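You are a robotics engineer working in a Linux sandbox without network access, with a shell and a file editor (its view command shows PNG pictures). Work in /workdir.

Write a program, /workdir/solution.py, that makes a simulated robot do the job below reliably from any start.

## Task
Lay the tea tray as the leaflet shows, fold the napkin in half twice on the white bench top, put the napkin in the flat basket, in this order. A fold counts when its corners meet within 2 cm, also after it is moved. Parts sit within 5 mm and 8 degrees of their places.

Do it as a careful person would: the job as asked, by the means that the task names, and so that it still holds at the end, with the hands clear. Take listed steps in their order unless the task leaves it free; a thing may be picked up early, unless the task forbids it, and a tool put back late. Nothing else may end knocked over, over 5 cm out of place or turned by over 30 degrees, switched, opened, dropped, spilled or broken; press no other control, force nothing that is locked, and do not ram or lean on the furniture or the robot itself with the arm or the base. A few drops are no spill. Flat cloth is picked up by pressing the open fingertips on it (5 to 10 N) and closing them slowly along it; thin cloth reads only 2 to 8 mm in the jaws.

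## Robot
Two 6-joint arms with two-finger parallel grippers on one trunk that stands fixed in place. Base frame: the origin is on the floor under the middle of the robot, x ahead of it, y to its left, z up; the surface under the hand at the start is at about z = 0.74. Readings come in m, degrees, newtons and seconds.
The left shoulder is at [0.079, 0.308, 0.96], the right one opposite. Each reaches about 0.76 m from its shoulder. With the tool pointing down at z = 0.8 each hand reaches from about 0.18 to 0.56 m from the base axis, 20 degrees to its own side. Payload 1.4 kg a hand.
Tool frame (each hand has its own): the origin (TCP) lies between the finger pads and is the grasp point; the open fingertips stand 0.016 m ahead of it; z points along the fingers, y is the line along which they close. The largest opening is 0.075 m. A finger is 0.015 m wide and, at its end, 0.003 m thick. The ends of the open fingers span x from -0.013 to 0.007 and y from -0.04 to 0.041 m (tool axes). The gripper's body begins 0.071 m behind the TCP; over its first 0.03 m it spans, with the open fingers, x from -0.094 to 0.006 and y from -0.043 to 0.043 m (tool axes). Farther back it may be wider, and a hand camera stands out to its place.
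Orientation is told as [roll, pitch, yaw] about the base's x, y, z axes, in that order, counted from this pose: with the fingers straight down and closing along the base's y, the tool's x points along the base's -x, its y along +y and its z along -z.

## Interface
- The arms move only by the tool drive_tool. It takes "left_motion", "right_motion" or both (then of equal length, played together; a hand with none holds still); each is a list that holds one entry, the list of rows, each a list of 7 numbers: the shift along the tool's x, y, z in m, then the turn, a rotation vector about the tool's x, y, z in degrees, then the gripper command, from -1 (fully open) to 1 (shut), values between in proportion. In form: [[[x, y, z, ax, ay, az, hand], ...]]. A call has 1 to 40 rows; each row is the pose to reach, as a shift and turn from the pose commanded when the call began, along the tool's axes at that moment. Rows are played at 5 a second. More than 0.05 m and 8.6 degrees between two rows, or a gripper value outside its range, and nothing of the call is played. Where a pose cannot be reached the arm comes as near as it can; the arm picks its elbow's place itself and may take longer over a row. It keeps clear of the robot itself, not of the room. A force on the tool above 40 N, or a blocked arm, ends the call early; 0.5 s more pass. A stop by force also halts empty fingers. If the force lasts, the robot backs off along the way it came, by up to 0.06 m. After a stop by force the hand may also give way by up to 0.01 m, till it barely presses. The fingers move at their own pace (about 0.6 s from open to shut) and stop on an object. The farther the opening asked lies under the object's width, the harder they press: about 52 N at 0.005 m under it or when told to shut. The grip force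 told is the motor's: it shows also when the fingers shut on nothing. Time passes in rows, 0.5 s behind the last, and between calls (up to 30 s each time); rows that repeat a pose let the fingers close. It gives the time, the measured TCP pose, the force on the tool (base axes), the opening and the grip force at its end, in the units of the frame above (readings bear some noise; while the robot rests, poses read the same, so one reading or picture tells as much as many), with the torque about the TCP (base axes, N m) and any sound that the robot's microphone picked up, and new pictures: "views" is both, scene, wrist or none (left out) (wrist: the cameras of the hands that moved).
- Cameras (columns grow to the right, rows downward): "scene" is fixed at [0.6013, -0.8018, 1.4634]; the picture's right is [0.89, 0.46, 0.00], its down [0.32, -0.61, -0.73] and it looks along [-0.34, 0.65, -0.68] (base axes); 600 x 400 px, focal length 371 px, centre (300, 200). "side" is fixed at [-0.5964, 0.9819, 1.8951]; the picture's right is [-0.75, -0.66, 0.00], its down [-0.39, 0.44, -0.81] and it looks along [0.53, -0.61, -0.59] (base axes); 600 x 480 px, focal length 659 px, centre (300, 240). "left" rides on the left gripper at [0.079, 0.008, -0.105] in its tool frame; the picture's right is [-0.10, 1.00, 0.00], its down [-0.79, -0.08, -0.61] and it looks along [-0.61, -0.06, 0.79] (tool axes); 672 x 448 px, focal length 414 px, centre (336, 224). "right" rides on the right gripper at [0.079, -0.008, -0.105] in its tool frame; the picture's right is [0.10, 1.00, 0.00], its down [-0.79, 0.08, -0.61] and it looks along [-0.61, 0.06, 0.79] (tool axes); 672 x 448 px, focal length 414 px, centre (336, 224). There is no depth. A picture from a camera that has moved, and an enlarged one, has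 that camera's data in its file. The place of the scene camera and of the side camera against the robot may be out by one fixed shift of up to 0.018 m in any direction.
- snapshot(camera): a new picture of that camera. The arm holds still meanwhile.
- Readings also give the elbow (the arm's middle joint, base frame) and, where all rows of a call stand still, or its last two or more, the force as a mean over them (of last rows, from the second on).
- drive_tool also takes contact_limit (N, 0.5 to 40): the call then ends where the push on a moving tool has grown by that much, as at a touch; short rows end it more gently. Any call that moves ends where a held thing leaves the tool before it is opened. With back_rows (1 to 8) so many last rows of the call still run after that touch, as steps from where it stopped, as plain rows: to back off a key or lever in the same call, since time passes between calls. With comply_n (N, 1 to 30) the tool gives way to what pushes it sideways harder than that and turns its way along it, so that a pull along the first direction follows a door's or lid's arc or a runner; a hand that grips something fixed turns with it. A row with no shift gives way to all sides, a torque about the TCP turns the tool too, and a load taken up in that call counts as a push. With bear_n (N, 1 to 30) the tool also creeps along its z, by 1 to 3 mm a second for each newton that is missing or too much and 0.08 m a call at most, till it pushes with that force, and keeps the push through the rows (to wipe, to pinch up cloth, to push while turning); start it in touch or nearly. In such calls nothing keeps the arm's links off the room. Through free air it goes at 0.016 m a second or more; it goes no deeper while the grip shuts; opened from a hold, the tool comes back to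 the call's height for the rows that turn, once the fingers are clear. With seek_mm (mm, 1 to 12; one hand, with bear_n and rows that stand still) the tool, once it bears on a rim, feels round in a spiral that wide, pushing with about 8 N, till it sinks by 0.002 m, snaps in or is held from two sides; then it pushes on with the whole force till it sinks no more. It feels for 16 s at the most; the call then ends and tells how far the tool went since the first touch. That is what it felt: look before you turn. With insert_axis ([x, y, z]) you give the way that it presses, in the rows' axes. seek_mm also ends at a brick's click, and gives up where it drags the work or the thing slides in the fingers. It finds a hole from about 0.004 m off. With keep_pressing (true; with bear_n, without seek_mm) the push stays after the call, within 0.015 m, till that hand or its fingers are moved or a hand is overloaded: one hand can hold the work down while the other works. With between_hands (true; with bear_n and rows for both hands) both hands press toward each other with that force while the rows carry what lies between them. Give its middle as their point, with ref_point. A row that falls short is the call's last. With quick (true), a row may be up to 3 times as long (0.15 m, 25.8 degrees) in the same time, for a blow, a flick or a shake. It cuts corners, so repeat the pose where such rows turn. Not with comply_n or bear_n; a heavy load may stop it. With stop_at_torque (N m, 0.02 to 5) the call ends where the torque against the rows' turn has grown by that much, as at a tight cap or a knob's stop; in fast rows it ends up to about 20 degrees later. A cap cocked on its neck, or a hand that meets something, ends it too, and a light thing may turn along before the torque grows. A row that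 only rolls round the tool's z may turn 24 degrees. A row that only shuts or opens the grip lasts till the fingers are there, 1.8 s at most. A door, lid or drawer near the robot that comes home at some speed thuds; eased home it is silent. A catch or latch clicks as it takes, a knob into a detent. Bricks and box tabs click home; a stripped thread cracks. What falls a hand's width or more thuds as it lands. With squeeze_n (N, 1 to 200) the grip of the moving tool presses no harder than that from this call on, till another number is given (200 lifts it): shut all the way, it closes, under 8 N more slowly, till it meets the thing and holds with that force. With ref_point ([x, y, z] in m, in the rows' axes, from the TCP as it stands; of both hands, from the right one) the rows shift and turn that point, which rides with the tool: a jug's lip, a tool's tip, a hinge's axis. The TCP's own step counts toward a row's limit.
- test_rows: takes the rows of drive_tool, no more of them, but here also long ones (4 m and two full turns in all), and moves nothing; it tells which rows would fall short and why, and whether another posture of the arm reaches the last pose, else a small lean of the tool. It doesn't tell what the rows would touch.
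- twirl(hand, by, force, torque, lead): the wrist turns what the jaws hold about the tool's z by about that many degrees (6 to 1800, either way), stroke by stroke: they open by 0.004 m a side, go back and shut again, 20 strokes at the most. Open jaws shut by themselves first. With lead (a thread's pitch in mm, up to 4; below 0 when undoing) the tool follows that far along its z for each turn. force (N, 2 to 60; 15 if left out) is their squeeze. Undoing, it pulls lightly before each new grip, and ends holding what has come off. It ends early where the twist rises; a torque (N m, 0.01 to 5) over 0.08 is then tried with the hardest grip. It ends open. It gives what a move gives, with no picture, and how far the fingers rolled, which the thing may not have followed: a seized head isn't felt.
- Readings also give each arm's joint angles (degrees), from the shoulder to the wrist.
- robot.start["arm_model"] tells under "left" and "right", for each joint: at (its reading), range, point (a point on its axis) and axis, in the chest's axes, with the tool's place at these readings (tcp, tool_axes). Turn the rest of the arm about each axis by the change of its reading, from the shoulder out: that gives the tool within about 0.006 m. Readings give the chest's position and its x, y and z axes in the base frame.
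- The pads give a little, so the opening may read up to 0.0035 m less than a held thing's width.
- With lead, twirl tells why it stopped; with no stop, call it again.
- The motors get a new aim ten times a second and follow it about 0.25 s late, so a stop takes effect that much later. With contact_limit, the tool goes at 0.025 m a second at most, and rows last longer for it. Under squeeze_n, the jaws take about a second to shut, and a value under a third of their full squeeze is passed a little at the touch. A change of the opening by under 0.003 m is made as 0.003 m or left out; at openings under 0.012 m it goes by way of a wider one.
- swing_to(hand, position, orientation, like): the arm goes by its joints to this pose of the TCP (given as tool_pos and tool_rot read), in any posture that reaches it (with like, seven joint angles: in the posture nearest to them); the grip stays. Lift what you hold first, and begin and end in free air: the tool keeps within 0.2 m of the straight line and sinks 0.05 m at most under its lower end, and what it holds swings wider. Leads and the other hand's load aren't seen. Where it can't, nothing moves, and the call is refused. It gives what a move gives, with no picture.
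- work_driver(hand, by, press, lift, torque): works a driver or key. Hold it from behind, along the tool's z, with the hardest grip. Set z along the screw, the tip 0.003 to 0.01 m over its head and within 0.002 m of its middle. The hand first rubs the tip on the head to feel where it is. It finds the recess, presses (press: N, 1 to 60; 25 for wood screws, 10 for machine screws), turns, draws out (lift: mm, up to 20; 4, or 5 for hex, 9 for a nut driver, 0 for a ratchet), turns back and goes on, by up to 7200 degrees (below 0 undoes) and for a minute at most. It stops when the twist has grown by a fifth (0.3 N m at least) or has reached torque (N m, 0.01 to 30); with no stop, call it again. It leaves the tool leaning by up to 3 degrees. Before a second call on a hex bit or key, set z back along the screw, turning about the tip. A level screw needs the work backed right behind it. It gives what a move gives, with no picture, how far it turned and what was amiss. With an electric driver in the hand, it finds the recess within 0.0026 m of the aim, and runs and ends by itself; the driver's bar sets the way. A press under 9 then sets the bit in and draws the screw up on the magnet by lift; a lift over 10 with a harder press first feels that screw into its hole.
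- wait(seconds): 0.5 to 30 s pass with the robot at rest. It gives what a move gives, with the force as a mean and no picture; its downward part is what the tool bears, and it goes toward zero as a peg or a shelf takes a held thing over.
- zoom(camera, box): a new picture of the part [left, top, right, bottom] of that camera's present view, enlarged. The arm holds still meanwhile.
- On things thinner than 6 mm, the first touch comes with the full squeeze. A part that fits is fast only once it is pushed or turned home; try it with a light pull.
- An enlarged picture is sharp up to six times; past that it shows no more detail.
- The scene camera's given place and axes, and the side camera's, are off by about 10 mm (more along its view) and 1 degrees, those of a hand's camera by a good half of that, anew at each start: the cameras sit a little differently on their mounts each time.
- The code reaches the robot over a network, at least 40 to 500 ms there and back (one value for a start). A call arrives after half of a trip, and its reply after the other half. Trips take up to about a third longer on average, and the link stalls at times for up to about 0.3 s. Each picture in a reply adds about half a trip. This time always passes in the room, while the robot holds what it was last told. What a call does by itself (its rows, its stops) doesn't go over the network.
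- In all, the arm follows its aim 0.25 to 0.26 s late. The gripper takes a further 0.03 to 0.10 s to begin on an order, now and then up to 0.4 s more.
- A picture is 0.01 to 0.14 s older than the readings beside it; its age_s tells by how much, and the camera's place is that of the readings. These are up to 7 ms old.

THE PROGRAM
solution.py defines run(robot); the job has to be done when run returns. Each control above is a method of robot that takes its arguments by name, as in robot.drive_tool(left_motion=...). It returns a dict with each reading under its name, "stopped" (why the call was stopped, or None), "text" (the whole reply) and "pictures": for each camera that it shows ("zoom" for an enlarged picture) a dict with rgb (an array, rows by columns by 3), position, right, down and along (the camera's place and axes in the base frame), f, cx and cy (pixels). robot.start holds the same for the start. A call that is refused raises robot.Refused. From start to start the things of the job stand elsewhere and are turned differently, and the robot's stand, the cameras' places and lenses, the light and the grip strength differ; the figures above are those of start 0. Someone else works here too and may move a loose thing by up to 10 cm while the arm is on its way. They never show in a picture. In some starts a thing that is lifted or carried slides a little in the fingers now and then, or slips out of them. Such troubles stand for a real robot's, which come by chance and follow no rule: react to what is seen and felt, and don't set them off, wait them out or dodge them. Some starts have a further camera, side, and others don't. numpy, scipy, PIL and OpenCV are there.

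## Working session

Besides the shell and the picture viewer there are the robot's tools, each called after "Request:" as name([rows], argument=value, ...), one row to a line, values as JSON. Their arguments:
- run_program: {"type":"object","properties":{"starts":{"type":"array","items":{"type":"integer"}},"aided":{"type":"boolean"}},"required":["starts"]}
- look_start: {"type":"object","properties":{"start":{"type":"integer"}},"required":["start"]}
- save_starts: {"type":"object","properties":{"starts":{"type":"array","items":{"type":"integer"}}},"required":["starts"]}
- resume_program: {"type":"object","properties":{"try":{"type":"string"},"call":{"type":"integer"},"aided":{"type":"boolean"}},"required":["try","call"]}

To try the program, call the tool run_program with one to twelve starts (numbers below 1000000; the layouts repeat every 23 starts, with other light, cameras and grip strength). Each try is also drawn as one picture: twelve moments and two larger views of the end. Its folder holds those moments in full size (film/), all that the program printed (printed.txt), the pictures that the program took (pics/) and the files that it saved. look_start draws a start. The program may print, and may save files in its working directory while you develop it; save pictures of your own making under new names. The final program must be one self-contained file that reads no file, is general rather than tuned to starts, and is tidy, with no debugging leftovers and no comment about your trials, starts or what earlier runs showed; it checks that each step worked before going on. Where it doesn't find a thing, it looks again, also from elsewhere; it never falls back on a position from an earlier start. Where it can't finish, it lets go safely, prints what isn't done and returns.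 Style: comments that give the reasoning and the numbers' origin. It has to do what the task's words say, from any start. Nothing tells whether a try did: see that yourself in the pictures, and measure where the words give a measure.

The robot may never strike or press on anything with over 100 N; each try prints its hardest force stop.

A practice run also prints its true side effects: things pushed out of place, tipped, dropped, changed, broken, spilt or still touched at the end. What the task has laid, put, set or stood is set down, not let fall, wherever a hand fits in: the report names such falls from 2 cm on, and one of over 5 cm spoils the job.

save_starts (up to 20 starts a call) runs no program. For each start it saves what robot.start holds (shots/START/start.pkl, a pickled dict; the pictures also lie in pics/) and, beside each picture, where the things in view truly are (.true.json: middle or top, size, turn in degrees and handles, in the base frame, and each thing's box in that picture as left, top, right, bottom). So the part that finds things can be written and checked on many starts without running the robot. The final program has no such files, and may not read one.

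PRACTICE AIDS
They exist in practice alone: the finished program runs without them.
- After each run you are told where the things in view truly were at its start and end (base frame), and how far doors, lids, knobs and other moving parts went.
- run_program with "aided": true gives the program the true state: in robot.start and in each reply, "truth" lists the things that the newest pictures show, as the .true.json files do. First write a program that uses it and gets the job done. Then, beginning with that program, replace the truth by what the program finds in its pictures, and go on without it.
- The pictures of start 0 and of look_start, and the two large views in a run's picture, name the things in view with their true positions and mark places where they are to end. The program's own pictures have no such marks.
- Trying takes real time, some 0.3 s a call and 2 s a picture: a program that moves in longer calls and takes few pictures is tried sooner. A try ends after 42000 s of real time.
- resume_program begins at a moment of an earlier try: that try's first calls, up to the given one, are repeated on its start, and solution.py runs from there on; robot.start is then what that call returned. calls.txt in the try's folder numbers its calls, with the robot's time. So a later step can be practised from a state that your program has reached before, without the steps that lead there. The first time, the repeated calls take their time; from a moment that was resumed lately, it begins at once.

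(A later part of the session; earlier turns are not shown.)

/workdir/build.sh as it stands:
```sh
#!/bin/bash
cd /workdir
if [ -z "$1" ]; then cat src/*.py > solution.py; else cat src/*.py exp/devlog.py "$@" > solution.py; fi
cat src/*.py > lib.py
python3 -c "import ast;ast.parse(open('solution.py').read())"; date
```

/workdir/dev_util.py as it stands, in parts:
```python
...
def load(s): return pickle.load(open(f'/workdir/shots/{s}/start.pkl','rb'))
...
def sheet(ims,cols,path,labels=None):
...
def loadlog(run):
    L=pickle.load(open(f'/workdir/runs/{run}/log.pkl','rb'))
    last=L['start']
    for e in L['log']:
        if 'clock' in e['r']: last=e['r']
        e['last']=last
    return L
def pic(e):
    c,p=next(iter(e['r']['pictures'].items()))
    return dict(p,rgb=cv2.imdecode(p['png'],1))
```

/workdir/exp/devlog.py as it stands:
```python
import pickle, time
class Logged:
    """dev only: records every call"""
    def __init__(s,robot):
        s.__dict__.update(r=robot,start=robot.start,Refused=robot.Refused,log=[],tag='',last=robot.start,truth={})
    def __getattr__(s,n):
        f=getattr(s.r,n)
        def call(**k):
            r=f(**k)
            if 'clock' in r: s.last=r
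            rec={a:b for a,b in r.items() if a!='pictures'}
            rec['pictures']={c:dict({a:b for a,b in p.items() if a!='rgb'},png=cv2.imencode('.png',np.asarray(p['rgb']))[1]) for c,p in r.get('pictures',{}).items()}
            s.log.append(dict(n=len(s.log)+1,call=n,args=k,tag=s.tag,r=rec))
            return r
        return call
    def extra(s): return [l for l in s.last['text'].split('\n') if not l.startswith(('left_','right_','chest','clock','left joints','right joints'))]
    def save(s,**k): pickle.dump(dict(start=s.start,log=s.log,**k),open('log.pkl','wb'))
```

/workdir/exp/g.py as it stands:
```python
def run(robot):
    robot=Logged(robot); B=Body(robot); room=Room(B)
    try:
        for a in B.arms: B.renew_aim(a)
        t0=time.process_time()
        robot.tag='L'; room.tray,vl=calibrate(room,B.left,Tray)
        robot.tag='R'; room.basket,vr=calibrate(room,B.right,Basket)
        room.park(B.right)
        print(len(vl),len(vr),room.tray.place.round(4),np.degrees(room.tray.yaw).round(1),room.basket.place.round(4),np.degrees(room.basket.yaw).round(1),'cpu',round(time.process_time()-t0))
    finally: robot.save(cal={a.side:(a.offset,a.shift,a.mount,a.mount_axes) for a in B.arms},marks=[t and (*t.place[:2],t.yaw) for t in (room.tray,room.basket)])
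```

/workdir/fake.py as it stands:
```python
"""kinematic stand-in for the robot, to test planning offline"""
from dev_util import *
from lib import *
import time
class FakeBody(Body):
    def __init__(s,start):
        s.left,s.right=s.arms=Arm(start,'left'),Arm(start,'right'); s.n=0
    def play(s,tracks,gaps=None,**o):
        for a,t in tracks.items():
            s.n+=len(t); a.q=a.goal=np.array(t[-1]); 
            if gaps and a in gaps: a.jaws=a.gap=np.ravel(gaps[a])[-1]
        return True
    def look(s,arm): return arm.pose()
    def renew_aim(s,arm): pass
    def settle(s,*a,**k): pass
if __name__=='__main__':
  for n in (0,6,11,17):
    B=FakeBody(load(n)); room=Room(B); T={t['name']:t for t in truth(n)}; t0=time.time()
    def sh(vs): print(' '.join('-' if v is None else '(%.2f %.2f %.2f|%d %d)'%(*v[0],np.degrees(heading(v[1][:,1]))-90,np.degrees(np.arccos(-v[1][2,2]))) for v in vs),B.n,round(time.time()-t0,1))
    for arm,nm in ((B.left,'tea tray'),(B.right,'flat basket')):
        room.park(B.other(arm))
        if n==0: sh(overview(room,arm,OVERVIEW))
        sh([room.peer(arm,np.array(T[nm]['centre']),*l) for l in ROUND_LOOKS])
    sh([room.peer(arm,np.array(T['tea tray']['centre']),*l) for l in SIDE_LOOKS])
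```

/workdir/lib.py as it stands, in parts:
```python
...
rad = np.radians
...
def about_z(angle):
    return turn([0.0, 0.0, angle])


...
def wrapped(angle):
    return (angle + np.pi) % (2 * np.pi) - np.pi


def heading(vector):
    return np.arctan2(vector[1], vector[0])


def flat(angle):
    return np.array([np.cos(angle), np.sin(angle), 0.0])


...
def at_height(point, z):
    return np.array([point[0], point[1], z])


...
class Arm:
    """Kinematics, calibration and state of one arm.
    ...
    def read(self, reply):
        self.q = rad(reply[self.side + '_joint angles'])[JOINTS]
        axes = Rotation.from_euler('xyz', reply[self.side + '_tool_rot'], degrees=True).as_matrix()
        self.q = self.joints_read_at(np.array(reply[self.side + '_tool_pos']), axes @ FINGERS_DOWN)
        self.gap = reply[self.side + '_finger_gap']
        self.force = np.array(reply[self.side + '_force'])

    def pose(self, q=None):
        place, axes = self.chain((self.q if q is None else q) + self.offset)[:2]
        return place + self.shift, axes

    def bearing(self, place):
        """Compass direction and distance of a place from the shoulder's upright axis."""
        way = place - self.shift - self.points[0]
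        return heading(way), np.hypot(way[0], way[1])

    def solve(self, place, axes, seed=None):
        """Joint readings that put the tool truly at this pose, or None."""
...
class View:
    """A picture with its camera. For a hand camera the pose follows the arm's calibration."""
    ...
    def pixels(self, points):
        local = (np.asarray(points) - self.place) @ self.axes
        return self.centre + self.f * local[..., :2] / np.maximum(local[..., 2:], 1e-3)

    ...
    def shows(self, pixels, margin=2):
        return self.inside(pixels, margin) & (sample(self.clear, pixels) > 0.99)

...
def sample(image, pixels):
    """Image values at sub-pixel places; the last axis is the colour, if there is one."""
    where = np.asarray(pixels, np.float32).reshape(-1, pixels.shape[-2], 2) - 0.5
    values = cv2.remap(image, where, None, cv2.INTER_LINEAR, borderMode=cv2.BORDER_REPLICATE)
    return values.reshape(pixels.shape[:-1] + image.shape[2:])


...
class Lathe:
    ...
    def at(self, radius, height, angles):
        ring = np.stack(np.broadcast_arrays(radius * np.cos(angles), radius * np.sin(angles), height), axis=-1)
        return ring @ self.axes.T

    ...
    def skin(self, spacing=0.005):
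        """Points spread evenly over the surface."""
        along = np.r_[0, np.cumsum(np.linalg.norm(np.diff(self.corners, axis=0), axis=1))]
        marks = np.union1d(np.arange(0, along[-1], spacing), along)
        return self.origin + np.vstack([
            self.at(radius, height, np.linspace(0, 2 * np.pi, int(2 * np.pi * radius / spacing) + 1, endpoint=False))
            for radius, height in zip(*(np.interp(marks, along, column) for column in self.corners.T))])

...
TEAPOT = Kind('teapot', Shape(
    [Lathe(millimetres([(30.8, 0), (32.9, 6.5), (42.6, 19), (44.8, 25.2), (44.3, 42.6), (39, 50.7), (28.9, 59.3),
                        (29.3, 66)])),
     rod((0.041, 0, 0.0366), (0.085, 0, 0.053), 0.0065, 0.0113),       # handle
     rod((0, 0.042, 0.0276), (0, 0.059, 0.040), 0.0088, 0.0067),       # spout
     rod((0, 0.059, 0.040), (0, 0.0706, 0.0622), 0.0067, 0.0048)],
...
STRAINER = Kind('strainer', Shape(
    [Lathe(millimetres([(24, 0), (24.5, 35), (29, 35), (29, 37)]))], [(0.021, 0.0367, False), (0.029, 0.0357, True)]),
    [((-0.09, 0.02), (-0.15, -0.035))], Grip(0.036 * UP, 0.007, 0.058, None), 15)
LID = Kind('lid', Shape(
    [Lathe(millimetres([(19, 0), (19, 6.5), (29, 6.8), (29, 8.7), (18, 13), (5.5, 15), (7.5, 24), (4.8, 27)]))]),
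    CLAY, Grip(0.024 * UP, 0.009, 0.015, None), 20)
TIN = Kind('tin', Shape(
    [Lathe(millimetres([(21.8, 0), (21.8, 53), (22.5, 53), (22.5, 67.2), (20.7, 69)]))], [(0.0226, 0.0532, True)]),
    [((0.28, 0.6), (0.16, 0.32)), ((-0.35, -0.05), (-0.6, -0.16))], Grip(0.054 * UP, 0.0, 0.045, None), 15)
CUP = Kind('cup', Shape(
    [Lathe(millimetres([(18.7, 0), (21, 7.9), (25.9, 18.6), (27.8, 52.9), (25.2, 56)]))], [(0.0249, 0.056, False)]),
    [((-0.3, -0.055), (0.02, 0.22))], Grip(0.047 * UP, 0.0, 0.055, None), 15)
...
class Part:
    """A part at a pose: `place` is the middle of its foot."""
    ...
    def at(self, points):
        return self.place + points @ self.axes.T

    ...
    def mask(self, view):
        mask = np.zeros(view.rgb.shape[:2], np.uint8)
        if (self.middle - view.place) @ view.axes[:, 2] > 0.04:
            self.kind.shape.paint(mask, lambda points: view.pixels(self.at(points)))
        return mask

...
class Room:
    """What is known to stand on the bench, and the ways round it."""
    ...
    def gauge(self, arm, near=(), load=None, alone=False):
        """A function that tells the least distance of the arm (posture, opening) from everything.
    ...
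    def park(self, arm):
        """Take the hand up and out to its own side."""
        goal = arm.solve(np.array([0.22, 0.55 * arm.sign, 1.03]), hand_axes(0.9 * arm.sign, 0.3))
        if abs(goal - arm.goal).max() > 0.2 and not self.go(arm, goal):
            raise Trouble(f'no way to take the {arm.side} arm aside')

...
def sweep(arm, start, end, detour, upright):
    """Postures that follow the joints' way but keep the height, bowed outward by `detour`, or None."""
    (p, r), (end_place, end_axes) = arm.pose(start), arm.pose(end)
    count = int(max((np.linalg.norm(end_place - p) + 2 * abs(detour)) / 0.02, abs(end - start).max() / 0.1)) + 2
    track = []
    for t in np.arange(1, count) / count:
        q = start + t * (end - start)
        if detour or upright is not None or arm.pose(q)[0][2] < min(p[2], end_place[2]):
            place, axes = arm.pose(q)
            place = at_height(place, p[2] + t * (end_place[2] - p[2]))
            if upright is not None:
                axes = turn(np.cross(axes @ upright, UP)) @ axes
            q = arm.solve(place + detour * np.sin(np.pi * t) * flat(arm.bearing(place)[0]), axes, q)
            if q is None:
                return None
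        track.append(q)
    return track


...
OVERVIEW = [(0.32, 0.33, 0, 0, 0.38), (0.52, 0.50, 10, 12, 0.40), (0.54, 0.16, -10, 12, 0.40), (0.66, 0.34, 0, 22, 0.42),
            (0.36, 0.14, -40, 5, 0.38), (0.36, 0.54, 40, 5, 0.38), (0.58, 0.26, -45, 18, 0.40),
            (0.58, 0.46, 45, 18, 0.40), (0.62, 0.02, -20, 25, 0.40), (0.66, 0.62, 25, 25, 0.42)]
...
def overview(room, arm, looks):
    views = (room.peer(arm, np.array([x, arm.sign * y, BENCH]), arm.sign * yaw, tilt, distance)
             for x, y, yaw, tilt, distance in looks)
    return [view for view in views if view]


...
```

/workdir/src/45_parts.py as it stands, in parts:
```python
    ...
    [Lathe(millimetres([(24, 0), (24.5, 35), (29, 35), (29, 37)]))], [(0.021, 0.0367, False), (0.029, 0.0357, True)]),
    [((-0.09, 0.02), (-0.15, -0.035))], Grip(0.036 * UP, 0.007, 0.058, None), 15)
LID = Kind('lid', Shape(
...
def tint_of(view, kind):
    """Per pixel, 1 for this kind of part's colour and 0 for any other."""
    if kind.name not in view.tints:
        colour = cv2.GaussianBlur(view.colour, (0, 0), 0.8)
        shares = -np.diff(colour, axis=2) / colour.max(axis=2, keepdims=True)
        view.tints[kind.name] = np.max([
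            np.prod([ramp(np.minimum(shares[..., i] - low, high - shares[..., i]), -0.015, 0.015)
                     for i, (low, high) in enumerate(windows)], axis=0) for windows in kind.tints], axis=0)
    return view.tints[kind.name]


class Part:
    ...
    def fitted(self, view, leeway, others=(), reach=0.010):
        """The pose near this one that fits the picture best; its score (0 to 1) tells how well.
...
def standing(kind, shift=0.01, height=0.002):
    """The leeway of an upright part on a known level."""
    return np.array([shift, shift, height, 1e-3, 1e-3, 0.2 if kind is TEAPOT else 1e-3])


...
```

Request:
run_program(starts=[0,2,6,8,9,11,14,15,18,19,20,21], aided=true)

```text
start 0: the program ran to its end; ended at 127 s after 55 calls; force stops 0; side effects: none; picture: runs/012_start0/film.png
truly, at the start (base frame, m): tea tray middle [0.309, 0.223, 0.748], turned -93.0 degrees; clay teapot middle [0.52, 0.067, 0.773], turned 4.0 degrees; tea tin middle [0.429, 0.404, 0.774], turned 87.0 degrees; small cup middle [0.576, 0.263, 0.768], turned -158.0 degrees; small cup middle [0.442, -0.382, 0.768], turned 43.0 degrees; small cup middle [0.611, -0.466, 0.768], turned 127.0 degrees; tea strainer middle [0.559, -0.351, 0.758], turned 93.0 degrees; teapot lid middle [0.441, -0.494, 0.753], turned -67.0 degrees; napkin middle [0.384, -0.151, 0.74], its own corners [[0.229, 0.008, 0.742], [0.226, -0.295, 0.741], [0.53, -0.303, 0.741], [0.532, -0.001, 0.741]], 100% lying open; white bench top top [0.528, -0.15, 0.74], turned -90.0 degrees; napkin basket top [0.283, -0.45, 0.744], turned -91.0 degrees; flat basket middle [0.283, -0.45, 0.754], turned -91.0 degrees; leaflet middle [0.743, -0.137, 0.873], turned -89.0 degrees
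truly, at the end (base frame, m): tea tray middle [0.309, 0.223, 0.748], turned -93.0 degrees; clay teapot middle [0.52, 0.067, 0.773], turned 4.0 degrees; tea tin middle [0.429, 0.404, 0.774], turned 87.0 degrees; small cup middle [0.576, 0.263, 0.768], turned -158.0 degrees; small cup middle [0.442, -0.382, 0.768], turned 43.0 degrees; small cup middle [0.611, -0.466, 0.768], turned 127.0 degrees; tea strainer middle [0.559, -0.351, 0.758], turned 93.0 degrees; teapot lid middle [0.441, -0.494, 0.753], turned -67.0 degrees; napkin middle [0.384, -0.151, 0.74], its own corners [[0.229, 0.008, 0.742], [0.226, -0.295, 0.741], [0.53, -0.303, 0.741], [0.532, -0.001, 0.741]], 100% lying open; white bench top top [0.528, -0.15, 0.74], turned -90.0 degrees; napkin basket top [0.283, -0.45, 0.744], turned -91.0 degrees; flat basket middle [0.283, -0.45, 0.754], turned -91.0 degrees
11 14 [0.3097 0.2224 0.755 ] 266.3 [ 0.281  -0.4538  0.74  ] -0.7 cpu 12

start 2: the program ran to its end; ended at 127 s after 55 calls; force stops 0; side effects: none; picture: runs/012_start2/film.png
truly, at the start (base frame, m): tea tray middle [0.367, 0.387, 0.748], turned -87.0 degrees; clay teapot middle [0.578, 0.322, 0.773], turned 0.0 degrees; tea tin middle [0.76, 0.353, 0.774], turned -31.0 degrees; small cup middle [0.649, 0.528, 0.768], turned -75.0 degrees; small cup middle [0.676, -0.341, 0.768], turned -127.0 degrees; small cup middle [0.637, -0.237, 0.768], turned 156.0 degrees; tea strainer middle [0.546, -0.172, 0.758], turned -99.0 degrees; teapot lid middle [0.554, -0.351, 0.753], turned -85.0 degrees; napkin middle [0.452, 0.05, 0.74], its own corners [[0.287, 0.199, 0.742], [0.303, -0.103, 0.741], [0.607, -0.093, 0.741], [0.591, 0.209, 0.741]], 100% lying open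; white bench top top [0.578, 0.05, 0.74], turned -90.0 degrees; napkin basket top [0.354, -0.275, 0.744], turned -99.0 degrees; flat basket middle [0.354, -0.275, 0.754], turned -99.0 degrees
truly, at the end (base frame, m): tea tray middle [0.367, 0.387, 0.748], turned -87.0 degrees; clay teapot middle [0.578, 0.322, 0.773], turned 0.0 degrees; tea tin middle [0.76, 0.353, 0.774], turned -31.0 degrees; small cup middle [0.649, 0.528, 0.768], turned -75.0 degrees; small cup middle [0.676, -0.341, 0.768], turned -127.0 degrees; small cup middle [0.637, -0.237, 0.768], turned 156.0 degrees; tea strainer middle [0.546, -0.172, 0.758], turned -99.0 degrees; teapot lid middle [0.554, -0.351, 0.753], turned -85.0 degrees; napkin middle [0.452, 0.05, 0.74], its own corners [[0.287, 0.199, 0.742], [0.303, -0.103, 0.741], [0.607, -0.093, 0.741], [0.591, 0.209, 0.741]], 100% lying open; white bench top top [0.578, 0.05, 0.74], turned -90.0 degrees; napkin basket top [0.354, -0.275, 0.744], turned -99.0 degrees; flat basket middle [0.354, -0.275, 0.754], turned -99.0 degrees
11 14 [0.3659 0.3874 0.755 ] 273.5 [ 0.3534 -0.2778  0.74  ] -8.7 cpu 12

start 6: the program ran to its end; ended at 125 s after 55 calls; force stops 0; side effects: none; picture: runs/012_start6/film.png
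truly, at the start (base frame, m): tea tray middle [0.322, 0.469, 0.748], turned 88.0 degrees; clay teapot middle [0.544, 0.408, 0.773], turned -46.0 degrees; tea tin middle [0.484, 0.541, 0.774], turned 74.0 degrees; small cup middle [0.596, 0.263, 0.768], turned 142.0 degrees; small cup middle [0.618, -0.144, 0.768], turned 171.0 degrees; small cup middle [0.461, -0.381, 0.768], turned -163.0 degrees; tea strainer middle [0.554, -0.413, 0.758], turned 175.0 degrees; teapot lid middle [0.592, 0.013, 0.753], turned 14.0 degrees; napkin middle [0.362, 0.1, 0.74], its own corners [[0.218, 0.269, 0.742], [0.195, -0.032, 0.741], [0.497, -0.062, 0.741], [0.52, 0.239, 0.741]], 100% lying open; white bench top top [0.528, 0.1, 0.74], turned -90.0 degrees; napkin basket top [0.355, -0.203, 0.744], turned -102.0 degrees; flat basket middle [0.355, -0.203, 0.754], turned -102.0 degrees; leaflet middle [0.757, 0.158, 0.873], turned -87.0 degrees
truly, at the end (base frame, m): tea tray middle [0.322, 0.469, 0.748], turned 88.0 degrees; clay teapot middle [0.544, 0.408, 0.773], turned -46.0 degrees; tea tin middle [0.484, 0.541, 0.774], turned 74.0 degrees; small cup middle [0.596, 0.263, 0.768], turned 142.0 degrees; small cup middle [0.618, -0.144, 0.768], turned 171.0 degrees; small cup middle [0.461, -0.381, 0.768], turned -163.0 degrees; tea strainer middle [0.554, -0.413, 0.758], turned 175.0 degrees; teapot lid middle [0.592, 0.013, 0.753], turned 14.0 degrees; napkin middle [0.362, 0.1, 0.74], its own corners [[0.218, 0.269, 0.742], [0.195, -0.032, 0.741], [0.497, -0.062, 0.741], [0.52, 0.239, 0.741]], 100% lying open; white bench top top [0.528, 0.1, 0.74], turned -90.0 degrees; napkin basket top [0.355, -0.203, 0.744], turned -102.0 degrees
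11 14 [0.3226 0.4721 0.755 ] 89.0 [ 0.36   -0.2021  0.74  ] -11.1 cpu 13

start 8: the program ran to its end; ended at 139 s after 55 calls; force stops 0; side effects: none; picture: runs/012_start8/film.png
truly, at the start (base frame, m): tea tray middle [0.321, 0.421, 0.748], turned -77.0 degrees; clay teapot middle [0.54, 0.249, 0.773], turned 10.0 degrees; tea tin middle [0.62, 0.45, 0.774], turned -54.0 degrees; small cup middle [0.296, 0.226, 0.768], turned -7.0 degrees; small cup middle [0.508, -0.215, 0.768], turned -23.0 degrees; small cup middle [0.513, -0.429, 0.768], turned -31.0 degrees; tea strainer middle [0.602, -0.327, 0.758], turned 117.0 degrees; teapot lid middle [0.499, -0.301, 0.753], turned -85.0 degrees; napkin middle [0.384, -0.001, 0.74], its own corners [[0.229, 0.158, 0.742], [0.226, -0.145, 0.741], [0.53, -0.153, 0.741], [0.532, 0.149, 0.741]], 100% lying open; white bench top top [0.528, 0.0, 0.74], turned -90.0 degrees; napkin basket top [0.299, -0.322, 0.744], turned -93.0 degrees; flat basket middle [0.299, -0.322, 0.754], turned -93.0 degrees
truly, at the end (base frame, m): tea tray middle [0.321, 0.421, 0.748], turned -77.0 degrees; clay teapot middle [0.54, 0.249, 0.773], turned 10.0 degrees; tea tin middle [0.62, 0.45, 0.774], turned -54.0 degrees; small cup middle [0.296, 0.226, 0.768], turned -7.0 degrees; small cup middle [0.508, -0.215, 0.768], turned -23.0 degrees; small cup middle [0.513, -0.429, 0.768], turned -31.0 degrees; tea strainer middle [0.602, -0.327, 0.758], turned 117.0 degrees; teapot lid middle [0.499, -0.301, 0.753], turned -85.0 degrees; napkin middle [0.384, -0.001, 0.74], its own corners [[0.229, 0.158, 0.742], [0.226, -0.145, 0.741], [0.53, -0.153, 0.741], [0.532, 0.149, 0.741]], 100% lying open; white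 bench top top [0.528, 0.0, 0.74], turned -90.0 degrees; napkin basket top [0.299, -0.322, 0.744], turned -93.0 degrees; flat basket middle [0.299, -0.322, 0.754], turned -93.0 degrees
11 14 [0.3213 0.4226 0.755 ] 283.3 [ 0.3056 -0.3252  0.74  ] -1.9 cpu 12

start 9: the program crashed; ended at 2 s after 2 calls; force stops 0; side effects: none; picture: runs/012_start9/film.png
truly, at the start (base frame, m): tea tray middle [0.347, 0.134, 0.748], turned -180.0 degrees; clay teapot middle [0.567, 0.177, 0.773], turned 82.0 degrees; tea tin middle [0.476, 0.33, 0.774], turned -168.0 degrees; small cup middle [0.585, 0.003, 0.768], turned -136.0 degrees; small cup middle [0.543, -0.553, 0.768], turned 179.0 degrees; small cup middle [0.573, -0.633, 0.768], turned -79.0 degrees; tea strainer middle [0.587, -0.145, 0.758], turned 49.0 degrees; teapot lid middle [0.605, -0.311, 0.753], turned -73.0 degrees; napkin middle [0.384, -0.151, 0.74], its own corners [[0.229, 0.008, 0.742], [0.226, -0.295, 0.741], [0.53, -0.303, 0.741], [0.532, -0.001, 0.741]], 100% lying open; white bench top top [0.528, -0.15, 0.74], turned -90.0 degrees; napkin basket top [0.306, -0.435, 0.744], turned -92.0 degrees; flat basket middle [0.306, -0.435, 0.754], turned -92.0 degrees
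truly, at the end (base frame, m): tea tray middle [0.347, 0.134, 0.748], turned -180.0 degrees; clay teapot middle [0.567, 0.177, 0.773], turned 82.0 degrees; tea tin middle [0.476, 0.33, 0.774], turned -168.0 degrees; small cup middle [0.585, 0.003, 0.768], turned -136.0 degrees; small cup middle [0.543, -0.553, 0.768], turned 179.0 degrees; small cup middle [0.573, -0.633, 0.768], turned -79.0 degrees; tea strainer middle [0.587, -0.145, 0.758], turned 49.0 degrees; teapot lid middle [0.605, -0.311, 0.753], turned -73.0 degrees; napkin middle [0.384, -0.151, 0.74], its own corners [[0.229, 0.008, 0.742], [0.226, -0.295, 0.741], [0.53, -0.303, 0.741], [0.532, -0.001, 0.741]], 100% lying open; white bench top top [0.528, -0.15, 0.74], turned -90.0 degrees; napkin basket top [0.306, -0.435, 0.744], turned -92.0 degrees; flat basket middle [0.306, -0.435, 0.754], turned -92.0 degrees
Traceback (most recent call last):
  File "solution.py", line 1152, in run
    robot.tag='L'; room.tray,vl=calibrate(room,B.left,Tray)
                                ~~~~~~~~~^^^^^^^^^^^^^^^^^^
  File "solution.py", line 1105, in calibrate
    room.park(room.body.other(arm))
    ~~~~~~~~~^^^^^^^^^^^^^^^^^^^^^^
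  File "solution.py", line 1019, in park
    raise Trouble(f'no way to take the {arm.side} arm aside')
<run_path>.Trouble: no way to take the right arm aside

start 11: the program ran to its end; ended at 132 s after 55 calls; force stops 0; side effects: none; picture: runs/012_start11/film.png
truly, at the start (base frame, m): tea tray middle [0.373, 0.486, 0.748], turned 86.0 degrees; clay teapot middle [0.55, 0.246, 0.773], turned -9.0 degrees; tea tin middle [0.592, 0.383, 0.774], turned -148.0 degrees; small cup middle [0.625, 0.484, 0.768], turned -12.0 degrees; small cup middle [0.697, -0.273, 0.768], turned 96.0 degrees; small cup middle [0.554, -0.358, 0.768], turned 58.0 degrees; tea strainer middle [0.546, -0.449, 0.758], turned 82.0 degrees; teapot lid middle [0.456, -0.282, 0.753], turned -28.0 degrees; napkin middle [0.384, -0.001, 0.74], its own corners [[0.229, 0.158, 0.742], [0.226, -0.145, 0.741], [0.53, -0.153, 0.741], [0.532, 0.149, 0.741]], 100% lying open; white bench top top [0.528, 0.0, 0.74], turned -90.0 degrees; napkin basket top [0.283, -0.289, 0.744], turned -91.0 degrees; flat basket middle [0.283, -0.289, 0.754], turned -91.0 degrees
truly, at the end (base frame, m): tea tray middle [0.373, 0.486, 0.748], turned 86.0 degrees; clay teapot middle [0.55, 0.246, 0.773], turned -9.0 degrees; tea tin middle [0.592, 0.383, 0.774], turned -148.0 degrees; small cup middle [0.625, 0.484, 0.768], turned -12.0 degrees; small cup middle [0.697, -0.273, 0.768], turned 96.0 degrees; small cup middle [0.554, -0.358, 0.768], turned 58.0 degrees; tea strainer middle [0.546, -0.449, 0.758], turned 82.0 degrees; teapot lid middle [0.456, -0.282, 0.753], turned -28.0 degrees; napkin middle [0.384, -0.001, 0.74], its own corners [[0.229, 0.158, 0.742], [0.226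, -0.145, 0.741], [0.53, -0.153, 0.741], [0.532, 0.149, 0.741]], 100% lying open; white bench top top [0.528, 0.0, 0.74], turned -90.0 degrees; napkin basket top [0.283, -0.289, 0.744], turned -91.0 degrees; flat basket middle [0.283, -0.289, 0.754], turned -91.0 degrees
11 14 [0.3719 0.4869 0.755 ] 86.7 [ 0.2837 -0.29    0.74  ] -0.9 cpu 12

start 14: the program ran to its end; ended at 113 s after 55 calls; force stops 0; side effects: none; picture: runs/012_start14/film.png
truly, at the start (base frame, m): tea tray middle [0.327, 0.254, 0.748], turned -98.0 degrees; clay teapot middle [0.534, 0.193, 0.773], turned -96.0 degrees; tea tin middle [0.606, 0.333, 0.774], turned -168.0 degrees; small cup middle [0.394, 0.486, 0.768], turned 21.0 degrees; small cup middle [0.506, -0.361, 0.768], turned -55.0 degrees; small cup middle [0.464, -0.528, 0.768], turned -45.0 degrees; tea strainer middle [0.67, -0.364, 0.758], turned -23.0 degrees; teapot lid middle [0.582, -0.125, 0.753], turned 14.0 degrees; napkin middle [0.363, -0.049, 0.74], its own corners [[0.215, 0.117, 0.742], [0.198, -0.185, 0.741], [0.501, -0.208, 0.741], [0.518, 0.094, 0.741]], 100% lying open; white bench top top [0.528, -0.05, 0.74], turned -90.0 degrees; napkin basket top [0.325, -0.329, 0.744], turned -83.0 degrees; flat basket middle [0.325, -0.329, 0.754], turned -83.0 degrees
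truly, at the end (base frame, m): tea tray middle [0.327, 0.254, 0.748], turned -98.0 degrees; clay teapot middle [0.534, 0.193, 0.773], turned -96.0 degrees; tea tin middle [0.606, 0.333, 0.774], turned -168.0 degrees; small cup middle [0.394, 0.486, 0.768], turned 21.0 degrees; small cup middle [0.506, -0.361, 0.768], turned -55.0 degrees; small cup middle [0.464, -0.528, 0.768], turned -45.0 degrees; tea strainer middle [0.67, -0.364, 0.758], turned -23.0 degrees; teapot lid middle [0.582, -0.125, 0.753], turned 14.0 degrees; napkin middle [0.363, -0.049, 0.74], its own corners [[0.215, 0.117, 0.742], [0.198, -0.185, 0.741], [0.501, -0.208, 0.741], [0.518, 0.094, 0.741]], 100% lying open; white bench top top [0.528, -0.05, 0.74], turned -90.0 degrees; napkin basket top [0.325, -0.329, 0.744], turned -83.0 degrees; flat basket middle [0.325, -0.329, 0.754], turned -83.0 degrees
11 14 [0.3268 0.2534 0.755 ] 263.4 [ 0.323  -0.3328  0.74  ] 8.6 cpu 11

start 15: the program ran to its end; ended at 119 s after 55 calls; force stops 0; side effects: none; picture: runs/012_start15/film.png
truly, at the start (base frame, m): tea tray middle [0.349, 0.373, 0.748], turned -93.0 degrees; clay teapot middle [0.548, 0.276, 0.773], turned -7.0 degrees; tea tin middle [0.653, 0.472, 0.774], turned 126.0 degrees; small cup middle [0.346, 0.564, 0.768], turned 90.0 degrees; small cup middle [0.549, -0.23, 0.768], turned -78.0 degrees; small cup middle [0.615, -0.383, 0.768], turned 76.0 degrees; tea strainer middle [0.5, -0.408, 0.758], turned 124.0 degrees; teapot lid middle [0.671, -0.177, 0.753], turned -76.0 degrees; napkin middle [0.48, 0.044, 0.74], its own corners [[0.323, 0.2, 0.742], [0.324, -0.102, 0.741], [0.628, -0.106, 0.741], [0.627, 0.195, 0.741]], 100% lying open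; white bench top top [0.578, 0.05, 0.74], turned -90.0 degrees; napkin basket top [0.351, -0.223, 0.744], turned -84.0 degrees; flat basket middle [0.351, -0.223, 0.754], turned -84.0 degrees
truly, at the end (base frame, m): tea tray middle [0.349, 0.373, 0.748], turned -93.0 degrees; clay teapot middle [0.548, 0.276, 0.773], turned -7.0 degrees; tea tin middle [0.653, 0.472, 0.774], turned 126.0 degrees; small cup middle [0.346, 0.564, 0.768], turned 90.0 degrees; small cup middle [0.549, -0.23, 0.768], turned -78.0 degrees; small cup middle [0.615, -0.383, 0.768], turned 76.0 degrees; tea strainer middle [0.5, -0.408, 0.758], turned 124.0 degrees; teapot lid middle [0.671, -0.177, 0.753], turned -76.0 degrees; napkin middle [0.48, 0.044, 0.74], its own corners [[0.323, 0.2, 0.742], [0.324, -0.102, 0.741], [0.628, -0.106, 0.741], [0.627, 0.195, 0.741]], 100% lying open; white bench top top [0.578, 0.05, 0.74], turned -90.0 degrees; napkin basket top [0.351, -0.223, 0.744], turned -84.0 degrees; flat basket middle [0.351, -0.223, 0.754], turned -84.0 degrees
11 14 [0.3494 0.3734 0.755 ] 267.2 [ 0.3461 -0.2262  0.74  ] 6.0 cpu 12

start 18: the program ran to its end; ended at 121 s after 55 calls; force stops 0; side effects: none; picture: runs/012_start18/film.png
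truly, at the start (base frame, m): tea tray middle [0.351, 0.151, 0.748], turned -85.0 degrees; clay teapot middle [0.588, 0.19, 0.773], turned -22.0 degrees; tea tin middle [0.364, 0.338, 0.774], turned 1.0 degrees; small cup middle [0.659, 0.342, 0.768], turned -49.0 degrees; small cup middle [0.577, -0.377, 0.768], turned -33.0 degrees; small cup middle [0.677, -0.415, 0.768], turned 177.0 degrees; tea strainer middle [0.572, -0.48, 0.758], turned 71.0 degrees; teapot lid middle [0.723, -0.571, 0.753], turned -3.0 degrees; napkin middle [0.416, -0.159, 0.74], its own corners [[0.255, -0.007, 0.742], [0.264, -0.309, 0.741], [0.568, -0.305, 0.741], [0.558, -0.003, 0.741]], 100% lying open; white bench top top [0.578, -0.15, 0.74], turned -90.0 degrees; napkin basket top [0.38, -0.426, 0.744], turned -98.0 degrees; flat basket middle [0.38, -0.426, 0.754], turned -98.0 degrees
truly, at the end (base frame, m): tea tray middle [0.351, 0.151, 0.748], turned -85.0 degrees; clay teapot middle [0.588, 0.19, 0.773], turned -22.0 degrees; tea tin middle [0.364, 0.338, 0.774], turned 1.0 degrees; small cup middle [0.659, 0.342, 0.768], turned -49.0 degrees; small cup middle [0.577, -0.377, 0.768], turned -33.0 degrees; small cup middle [0.677, -0.415, 0.768], turned 177.0 degrees; tea strainer middle [0.572, -0.48, 0.758], turned 71.0 degrees; teapot lid middle [0.723, -0.571, 0.753], turned -3.0 degrees; napkin middle [0.416, -0.159, 0.74], its own corners [[0.255, -0.007, 0.742], [0.264, -0.309, 0.741], [0.568, -0.305, 0.741], [0.558, -0.003, 0.741]], 100% lying open; white bench top top [0.578, -0.15, 0.74], turned -90.0 degrees; napkin basket top [0.38, -0.426, 0.744], turned -98.0 degrees; flat basket middle [0.38, -0.426, 0.754], turned -98.0 degrees
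11 14 [0.3531 0.1515 0.755 ] 275.5 [ 0.3781 -0.4261  0.74  ] -7.4 cpu 12

start 19: the program ran to its end; ended at 118 s after 55 calls; force stops 0; side effects: none; picture: runs/012_start19/film.png
truly, at the start (base frame, m): tea tray middle [0.363, 0.283, 0.748], turned -90.0 degrees; clay teapot middle [0.565, 0.188, 0.773], turned 3.0 degrees; tea tin middle [0.764, 0.268, 0.774], turned -118.0 degrees; small cup middle [0.487, 0.484, 0.768], turned 100.0 degrees; small cup middle [0.535, -0.304, 0.768], turned -117.0 degrees; small cup middle [0.53, -0.396, 0.768], turned -152.0 degrees; tea strainer middle [0.714, -0.318, 0.758], turned -98.0 degrees; teapot lid middle [0.741, -0.41, 0.753], turned -84.0 degrees; napkin middle [0.45, -0.064, 0.74], its own corners [[0.304, 0.103, 0.742], [0.284, -0.198, 0.741], [0.587, -0.225, 0.741], [0.607, 0.077, 0.741]], 100% lying open; white bench top top [0.578, -0.05, 0.74], turned -90.0 degrees; napkin basket top [0.342, -0.336, 0.744], turned -84.0 degrees; flat basket middle [0.342, -0.336, 0.754], turned -84.0 degrees
truly, at the end (base frame, m): tea tray middle [0.363, 0.283, 0.748], turned -90.0 degrees; clay teapot middle [0.565, 0.188, 0.773], turned 3.0 degrees; tea tin middle [0.764, 0.268, 0.774], turned -118.0 degrees; small cup middle [0.487, 0.484, 0.768], turned 100.0 degrees; small cup middle [0.535, -0.304, 0.768], turned -117.0 degrees; small cup middle [0.53, -0.396, 0.768], turned -152.0 degrees; tea strainer middle [0.714, -0.318, 0.758], turned -98.0 degrees; teapot lid middle [0.741, -0.41, 0.753], turned -84.0 degrees; napkin middle [0.45, -0.064, 0.74], its own corners [[0.304, 0.103, 0.742], [0.284, -0.198, 0.741], [0.587, -0.225, 0.741], [0.607, 0.077, 0.741]], 100% lying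 open; white bench top top [0.578, -0.05, 0.74], turned -90.0 degrees; napkin basket top [0.342, -0.336, 0.744], turned -84.0 degrees; flat basket middle [0.342, -0.336, 0.754], turned -84.0 degrees
11 14 [0.3638 0.2837 0.755 ] 270.2 [ 0.3403 -0.3355  0.74  ] 5.9 cpu 12

start 20: the program ran to its end; ended at 115 s after 55 calls; force stops 0; side effects: none; picture: runs/012_start20/film.png
truly, at the start (base frame, m): tea tray middle [0.319, 0.146, 0.748], turned -95.0 degrees; clay teapot middle [0.534, 0.163, 0.773], turned 176.0 degrees; tea tin middle [0.436, 0.324, 0.774], turned -13.0 degrees; small cup middle [0.615, 0.332, 0.768], turned -129.0 degrees; small cup middle [0.578, -0.316, 0.768], turned 22.0 degrees; small cup middle [0.478, -0.533, 0.768], turned 161.0 degrees; tea strainer middle [0.479, -0.415, 0.758], turned -75.0 degrees; teapot lid middle [0.579, -0.586, 0.753], turned -72.0 degrees; napkin middle [0.457, -0.143, 0.74], its own corners [[0.295, 0.008, 0.742], [0.306, -0.293, 0.741], [0.608, -0.289, 0.741], [0.599, 0.012, 0.741]], 100% lying open; white bench top top [0.528, -0.15, 0.74], turned -90.0 degrees; napkin basket top [0.32, -0.442, 0.744], turned -91.0 degrees; flat basket middle [0.32, -0.442, 0.754], turned -91.0 degrees
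truly, at the end (base frame, m): tea tray middle [0.319, 0.146, 0.748], turned -95.0 degrees; clay teapot middle [0.534, 0.163, 0.773], turned 176.0 degrees; tea tin middle [0.436, 0.324, 0.774], turned -13.0 degrees; small cup middle [0.615, 0.332, 0.768], turned -129.0 degrees; small cup middle [0.578, -0.316, 0.768], turned 22.0 degrees; small cup middle [0.478, -0.533, 0.768], turned 161.0 degrees; tea strainer middle [0.479, -0.415, 0.758], turned -75.0 degrees; teapot lid middle [0.579, -0.586, 0.753], turned -72.0 degrees; napkin middle [0.457, -0.143, 0.74], its own corners [[0.295, 0.008, 0.742], [0.306, -0.293, 0.741], [0.608, -0.289, 0.741], [0.599, 0.012, 0.741]], 100% lying open; white bench top top [0.528, -0.15, 0.74], turned -90.0 degrees; napkin basket top [0.32, -0.442, 0.744], turned -91.0 degrees; flat basket middle [0.32, -0.442, 0.754], turned -91.0 degrees
11 14 [0.3198 0.1464 0.755 ] 265.6 [ 0.3154 -0.4453  0.74  ] -0.4 cpu 12

start 21: the program ran to its end; ended at 119 s after 55 calls; force stops 0; side effects: none; picture: runs/012_start21/film.png
truly, at the start (base frame, m): tea tray middle [0.368, 0.238, 0.748], turned -90.0 degrees; clay teapot middle [0.573, 0.18, 0.773], turned 1.0 degrees; tea tin middle [0.377, 0.45, 0.774], turned -75.0 degrees; small cup middle [0.547, 0.374, 0.768], turned 33.0 degrees; small cup middle [0.628, -0.204, 0.768], turned -59.0 degrees; small cup middle [0.593, -0.466, 0.768], turned -101.0 degrees; tea strainer middle [0.585, -0.317, 0.758], turned -25.0 degrees; teapot lid middle [0.368, -0.515, 0.753], turned -49.0 degrees; napkin middle [0.415, -0.046, 0.74], its own corners [[0.26, 0.112, 0.742], [0.257, -0.19, 0.741], [0.561, -0.198, 0.741], [0.563, 0.104, 0.741]], 100% lying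 open; white bench top top [0.578, -0.05, 0.74], turned -90.0 degrees; napkin basket top [0.366, -0.32, 0.744], turned -92.0 degrees; flat basket middle [0.366, -0.32, 0.754], turned -92.0 degrees; leaflet middle [0.754, 0.064, 0.873], turned -90.0 degrees
truly, at the end (base frame, m): tea tray middle [0.368, 0.238, 0.748], turned -90.0 degrees; clay teapot middle [0.573, 0.18, 0.773], turned 1.0 degrees; tea tin middle [0.377, 0.45, 0.774], turned -75.0 degrees; small cup middle [0.547, 0.374, 0.768], turned 33.0 degrees; small cup middle [0.628, -0.204, 0.768], turned -59.0 degrees; small cup middle [0.593, -0.466, 0.768], turned -101.0 degrees; tea strainer middle [0.585, -0.317, 0.758], turned -25.0 degrees; teapot lid middle [0.368, -0.515, 0.753], turned -49.0 degrees; napkin middle [0.415, -0.046, 0.74], its own corners [[0.26, 0.112, 0.742], [0.257, -0.19, 0.741], [0.561, -0.198, 0.741], [0.563, 0.104, 0.741]], 100% lying open; white bench top top [0.578, -0.05, 0.74], turned -90.0 degrees; napkin basket top [0.366, -0.32, 0.744], turned -92.0 degrees; flat basket middle [0.366, -0.32, 0.754], turned -92.0 degrees
11 14 [0.3679 0.2383 0.755 ] 270.0 [ 0.3659 -0.324   0.74  ] -2.0 cpu 12
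```

```bash
cd /workdir && cat > t9.py <<'E'
from fake import *
np.set_printoptions(suppress=True,linewidth=170,precision=3)
for n in range(40):
    B=FakeBody(load(n)); room=Room(B)
    try:
        room.park(B.right); v=overview(room,B.left,OVERVIEW[:4]); assert len(v)==4
    except Exception as e:
        print(n,e,[ (a.pose()[0],np.degrees(a.q).round()) for a in B.arms], room.gauge(B.right)(B.right.q,.075))
print([(n,load(n)['left_tool_pos'],load(n)['right_tool_pos']) for n in range(0,23,3)])
E
python3 t9.py
```

```text
9 no way to take the right arm aside [(array([0.295, 0.406, 0.955]), array([-20.,   6., 104.,  70.,  91., -20.])), (array([ 0.308, -0.245,  1.031]), array([10.,  6., 86., 87., 90., 10.]))] 0.11692841711341397
[(0, [0.2931, 0.4143, 0.9586], [0.3383, -0.2011, 0.9608]), (3, [0.353, 0.1781, 0.9611], [0.3151, -0.11, 0.9609]), (6, [0.3548, 0.2951, 0.955], [0.2967, -0.4037, 0.9543]), (9, [0.2955, 0.4061, 0.9549], [0.3079, -0.2454, 1.0305]), (12, [0.2657, 0.0573, 0.9995], [0.2343, -0.4976, 0.9556]), (15, [0.2415, 0.4926, 0.9538], [0.2794, -0.435, 0.9533]), (18, [0.2724, 0.0394, 0.9573], [0.2587, -0.5925, 0.9569]), (21, [0.3558, 0.1743, 0.9558], [0.2618, -0.4691, 0.9533])]
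```

```bash
cd /workdir && python3 - <<'E'
s=open('src/50_room.py').read()
s=s.replace('''            q = arm.solve(place + detour * np.sin(np.pi * t) * flat(arm.bearing(place)[0]), axes, q)
            if q is None:
                return None
''','''            kept = arm.solve(place + detour * np.sin(np.pi * t) * flat(arm.bearing(place)[0]), axes, q)
            if kept is None and (detour or upright is not None):
                return None
            q = q if kept is None else kept
''').replace("0.55 * arm.sign, 1.03","0.55 * arm.sign, 1.02")
open('src/50_room.py','w').write(s)
E
./build.sh exp/g.py; python3 t9.py | head -3 | cut -c1-100
cat > sv.py <<'E'
from dev_util import *
from lib import *
import time,glob
np.set_printoptions(suppress=True,linewidth=170,precision=3)
K={'small cup':CUP,'tea tin':TIN,'tea strainer':STRAINER,'teapot lid':LID,'clay teapot':TEAPOT}
def trueparts(T):
    out=[]
    for t in T:
        if t['name'] in K:
            p=at_height(t['centre'],t['foot_top_z'][0]); R=about_z(rad(t['yaw']))
            if t['name']=='clay teapot': p=p-R@[.022,.0145,0]
            out.append(Part(K[t['name']],p,R))
    return out
def getrun(run):
    L=loadlog(run); arms={h:Arm(L['start'],h) for h in('left','right')}
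    for h,a in arms.items(): a.offset,a.shift,a.mount,a.mount_axes=L['cal'][h]
    def mk(e):
        h=e['args']['camera']; arms[h].read(e['last']); v=View(pic(e),arms[h]); v.n=e['n']; v.tag=e['tag']; return v
    es=[e for e in L['log'] if e['call']=='snapshot' and e['args']['camera'] in arms]
    return L,arms,es,mk
RUNS=['012_start%d'%n for n in (0,2,6,8,11,14,15,18,19,20,21)]
def crop(v,p,half,size=130):
    u=v.pixels(p); r=half*v.f/np.linalg.norm(p-v.place)
    M=np.array([[-size/2/r,0,size/2+u[0]*size/2/r],[0,-size/2/r,size/2+u[1]*size/2/r]])
    return cv2.warpAffine(v.rgb,M,(size,size),flags=cv2.INTER_CUBIC)
E
cat > t10.py <<'E'
from sv import *
ims=[];lab=[]
for run in RUNS:
    L,arms,es,mk=getrun(run); TP=trueparts(L['start']['truth']); V=[mk(e) for e in es]
    for k,n in ((STRAINER,2),(TIN,2)):
        p=[t for t in TP if t.kind is k][0]
        vs=sorted([v for v in V if v.shows(v.pixels(p.at(k.shape.skin[::20]))).all() and (p.place-v.place)@v.axes[:,2]>0],key=lambda v:np.linalg.norm(v.place-p.place))
        for v in (vs[0],vs[len(vs)//2]):
            ims.append(crop(v,p.middle,.05)); lab.append(run[9:]+(' %d'%np.degrees(wrapped(heading(v.place-p.place)-p.yaw)) if k is TIN else ''))
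        if k is STRAINER:
            v=vs[0]; m=cv2.erode(p.mask(v),np.ones((5,5)))>0; c=cv2.GaussianBlur(v.colour,(0,0),.8); sh=-np.diff(c,axis=2)/c.max(axis=2,keepdims=True)
            ring=(cv2.dilate(p.mask(v),np.ones((41,41)))>0)&(cv2.dilate(p.mask(v),np.ones((9,9)))==0)
            print(run,len(vs),'rg',np.percentile(sh[m][:,0],[10,50,90]),'gb',np.percentile(sh[m][:,1],[10,50,90]),'val',np.percentile(c[m].max(1),[10,50,90]),'| ring',np.median(sh[ring],0),np.percentile(sh[ring][:,1],[5,95]))
sheet(ims,8,'v/a.png',lab)
E
python3 t10.py
```

```text
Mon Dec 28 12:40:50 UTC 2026
[(0, [0.2931, 0.4143, 0.9586], [0.3383, -0.2011, 0.9608]), (3, [0.353, 0.1781, 0.9611], [0.3151, -0.
012_start0 6 rg [-0.048 -0.034 -0.01 ] gb [-0.07  -0.045 -0.02 ] val [0.514 0.707 0.823] | ring [-0.009 -0.001] [-0.009  0.015]
012_start2 7 rg [-0.034 -0.022 -0.004] gb [-0.067 -0.04  -0.025] val [0.699 0.866 1.02 ] | ring [0.001 0.006] [-0.003  0.016]
012_start6 2 rg [-0.039 -0.023  0.002] gb [-0.07  -0.048 -0.011] val [0.502 0.648 0.843] | ring [0.006 0.008] [-0.003  0.027]
012_start8 4 rg [-0.039 -0.024  0.002] gb [-0.079 -0.054 -0.016] val [0.574 0.721 0.839] | ring [-0.    -0.011] [-0.017 -0.005]
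012_start11 3 rg [-0.041 -0.024  0.001] gb [-0.069 -0.046 -0.003] val [0.509 0.642 0.785] | ring [-0.     0.006] [-0.01   0.022]
012_start14 2 rg [-0.059 -0.04  -0.021] gb [-0.066 -0.036 -0.008] val [0.432 0.572 0.72 ] | ring [-0.014  0.008] [-0.005  0.021]
012_start15 3 rg [-0.039 -0.025 -0.005] gb [-0.078 -0.059 -0.025] val [0.619 0.806 0.979] | ring [ 0.001 -0.   ] [-0.016  0.013]
012_start18 5 rg [-0.046 -0.033 -0.019] gb [-0.08  -0.054 -0.039] val [0.49  0.631 0.763] | ring [-0.004 -0.011] [-0.019 -0.004]
012_start19 3 rg [-0.038 -0.022 -0.01 ] gb [-0.07  -0.042 -0.029] val [0.475 0.616 0.777] | ring [ 0.001 -0.003] [-0.011  0.02 ]
012_start20 4 rg [-0.042 -0.03  -0.004] gb [-0.076 -0.05  -0.021] val [0.506 0.701 0.793] | ring [-0.001  0.004] [-0.008  0.015]
012_start21 7 rg [-0.043 -0.031 -0.01 ] gb [-0.059 -0.036 -0.005] val [0.571 0.721 0.846] | ring [-0.005  0.007] [0.001 0.015]
```

View /workdir/v/a.png

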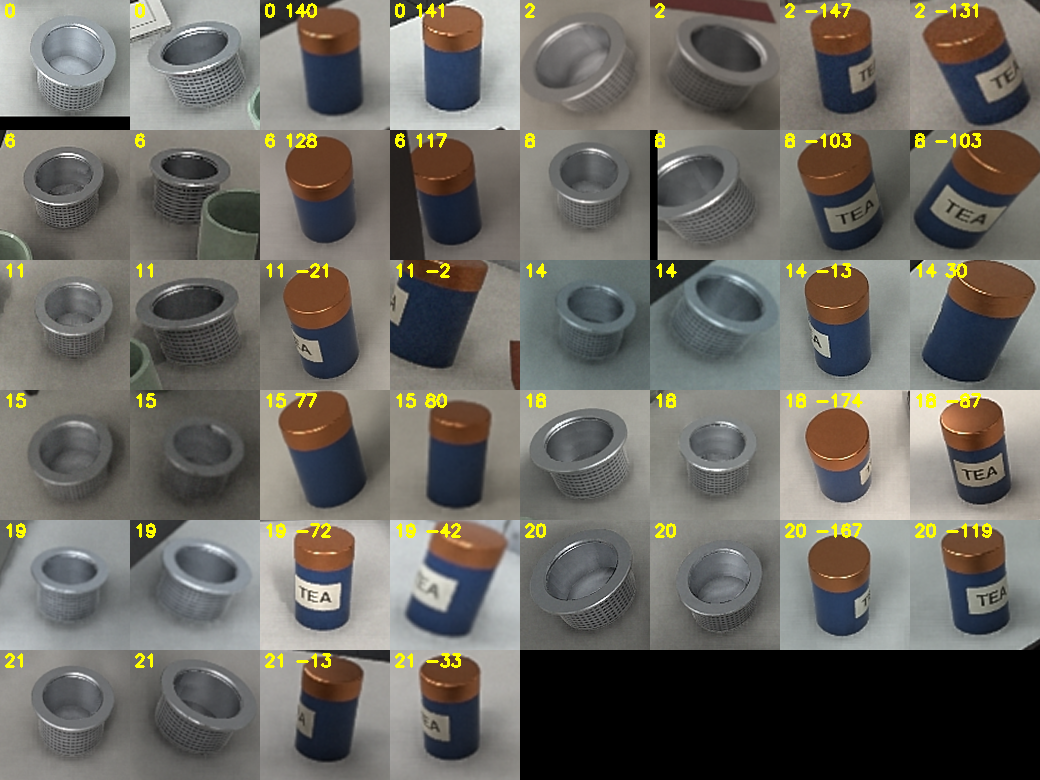

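```bash
cd /workdir && python3 - <<'E'
s=open('src/45_parts.py').read()
s=s.replace("[((-0.09, 0.02), (-0.15, -0.035))]","[((-0.09, 0.012), (-0.15, -0.024))]").replace("high - shares[..., i]), -0.015, 0.015)","high - shares[..., i]), -0.012, 0.012)")
open('src/45_parts.py','w').write(s)
E
./build.sh exp/g.py
cat > t11.py <<'E'
from sv import *
ims=[];lab=[];acc=0;cnt=0
A=rad(np.arange(-180,0,.5)); Z=np.arange(.052,0,-.0004)
for run in RUNS:
    L,arms,es,mk=getrun(run); TP=trueparts(L['start']['truth']); V=[mk(e) for e in es]
    p=[t for t in TP if t.kind is TIN][0]
    for v in V:
        if not(v.shows(v.pixels(p.at(TIN.shape.skin[::20]))).all() and (p.place-v.place)@v.axes[:,2]>0): continue
        f=p.fitted(v,standing(TIN))
        if f.score<.7: continue
        P=f.at(np.stack(np.broadcast_arrays(.0218*np.cos(A)[None],.0218*np.sin(A)[None],Z[:,None]),-1))
        w=(np.cos(A+p.yaw-heading(v.place-p.place))>.5)[None,:,None]
        acc=acc+sample(v.colour,v.pixels(P))*w; cnt=cnt+w
im=acc/np.maximum(cnt,1); Image.fromarray((im*180).clip(0,255).astype(np.uint8)).resize((720,260)).save('v/a.png')
r=im[...,0]; row=r[(Z>.0165)&(Z<.020)].mean(0); m=row>(row.max()+row.min())/2; print(np.degrees(A[m][[0,-1]])); col=r[:,108:114].mean(1); print(Z[col>(col.max()+col.min())/2][[0,-1]], im[45,180],im[115,180])
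E
python3 t11.py
```

```text
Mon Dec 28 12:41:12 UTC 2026
[-143.  -38.]
[0.041 0.018] [0.56  0.536 0.475] [0.19  0.234 0.325]
```

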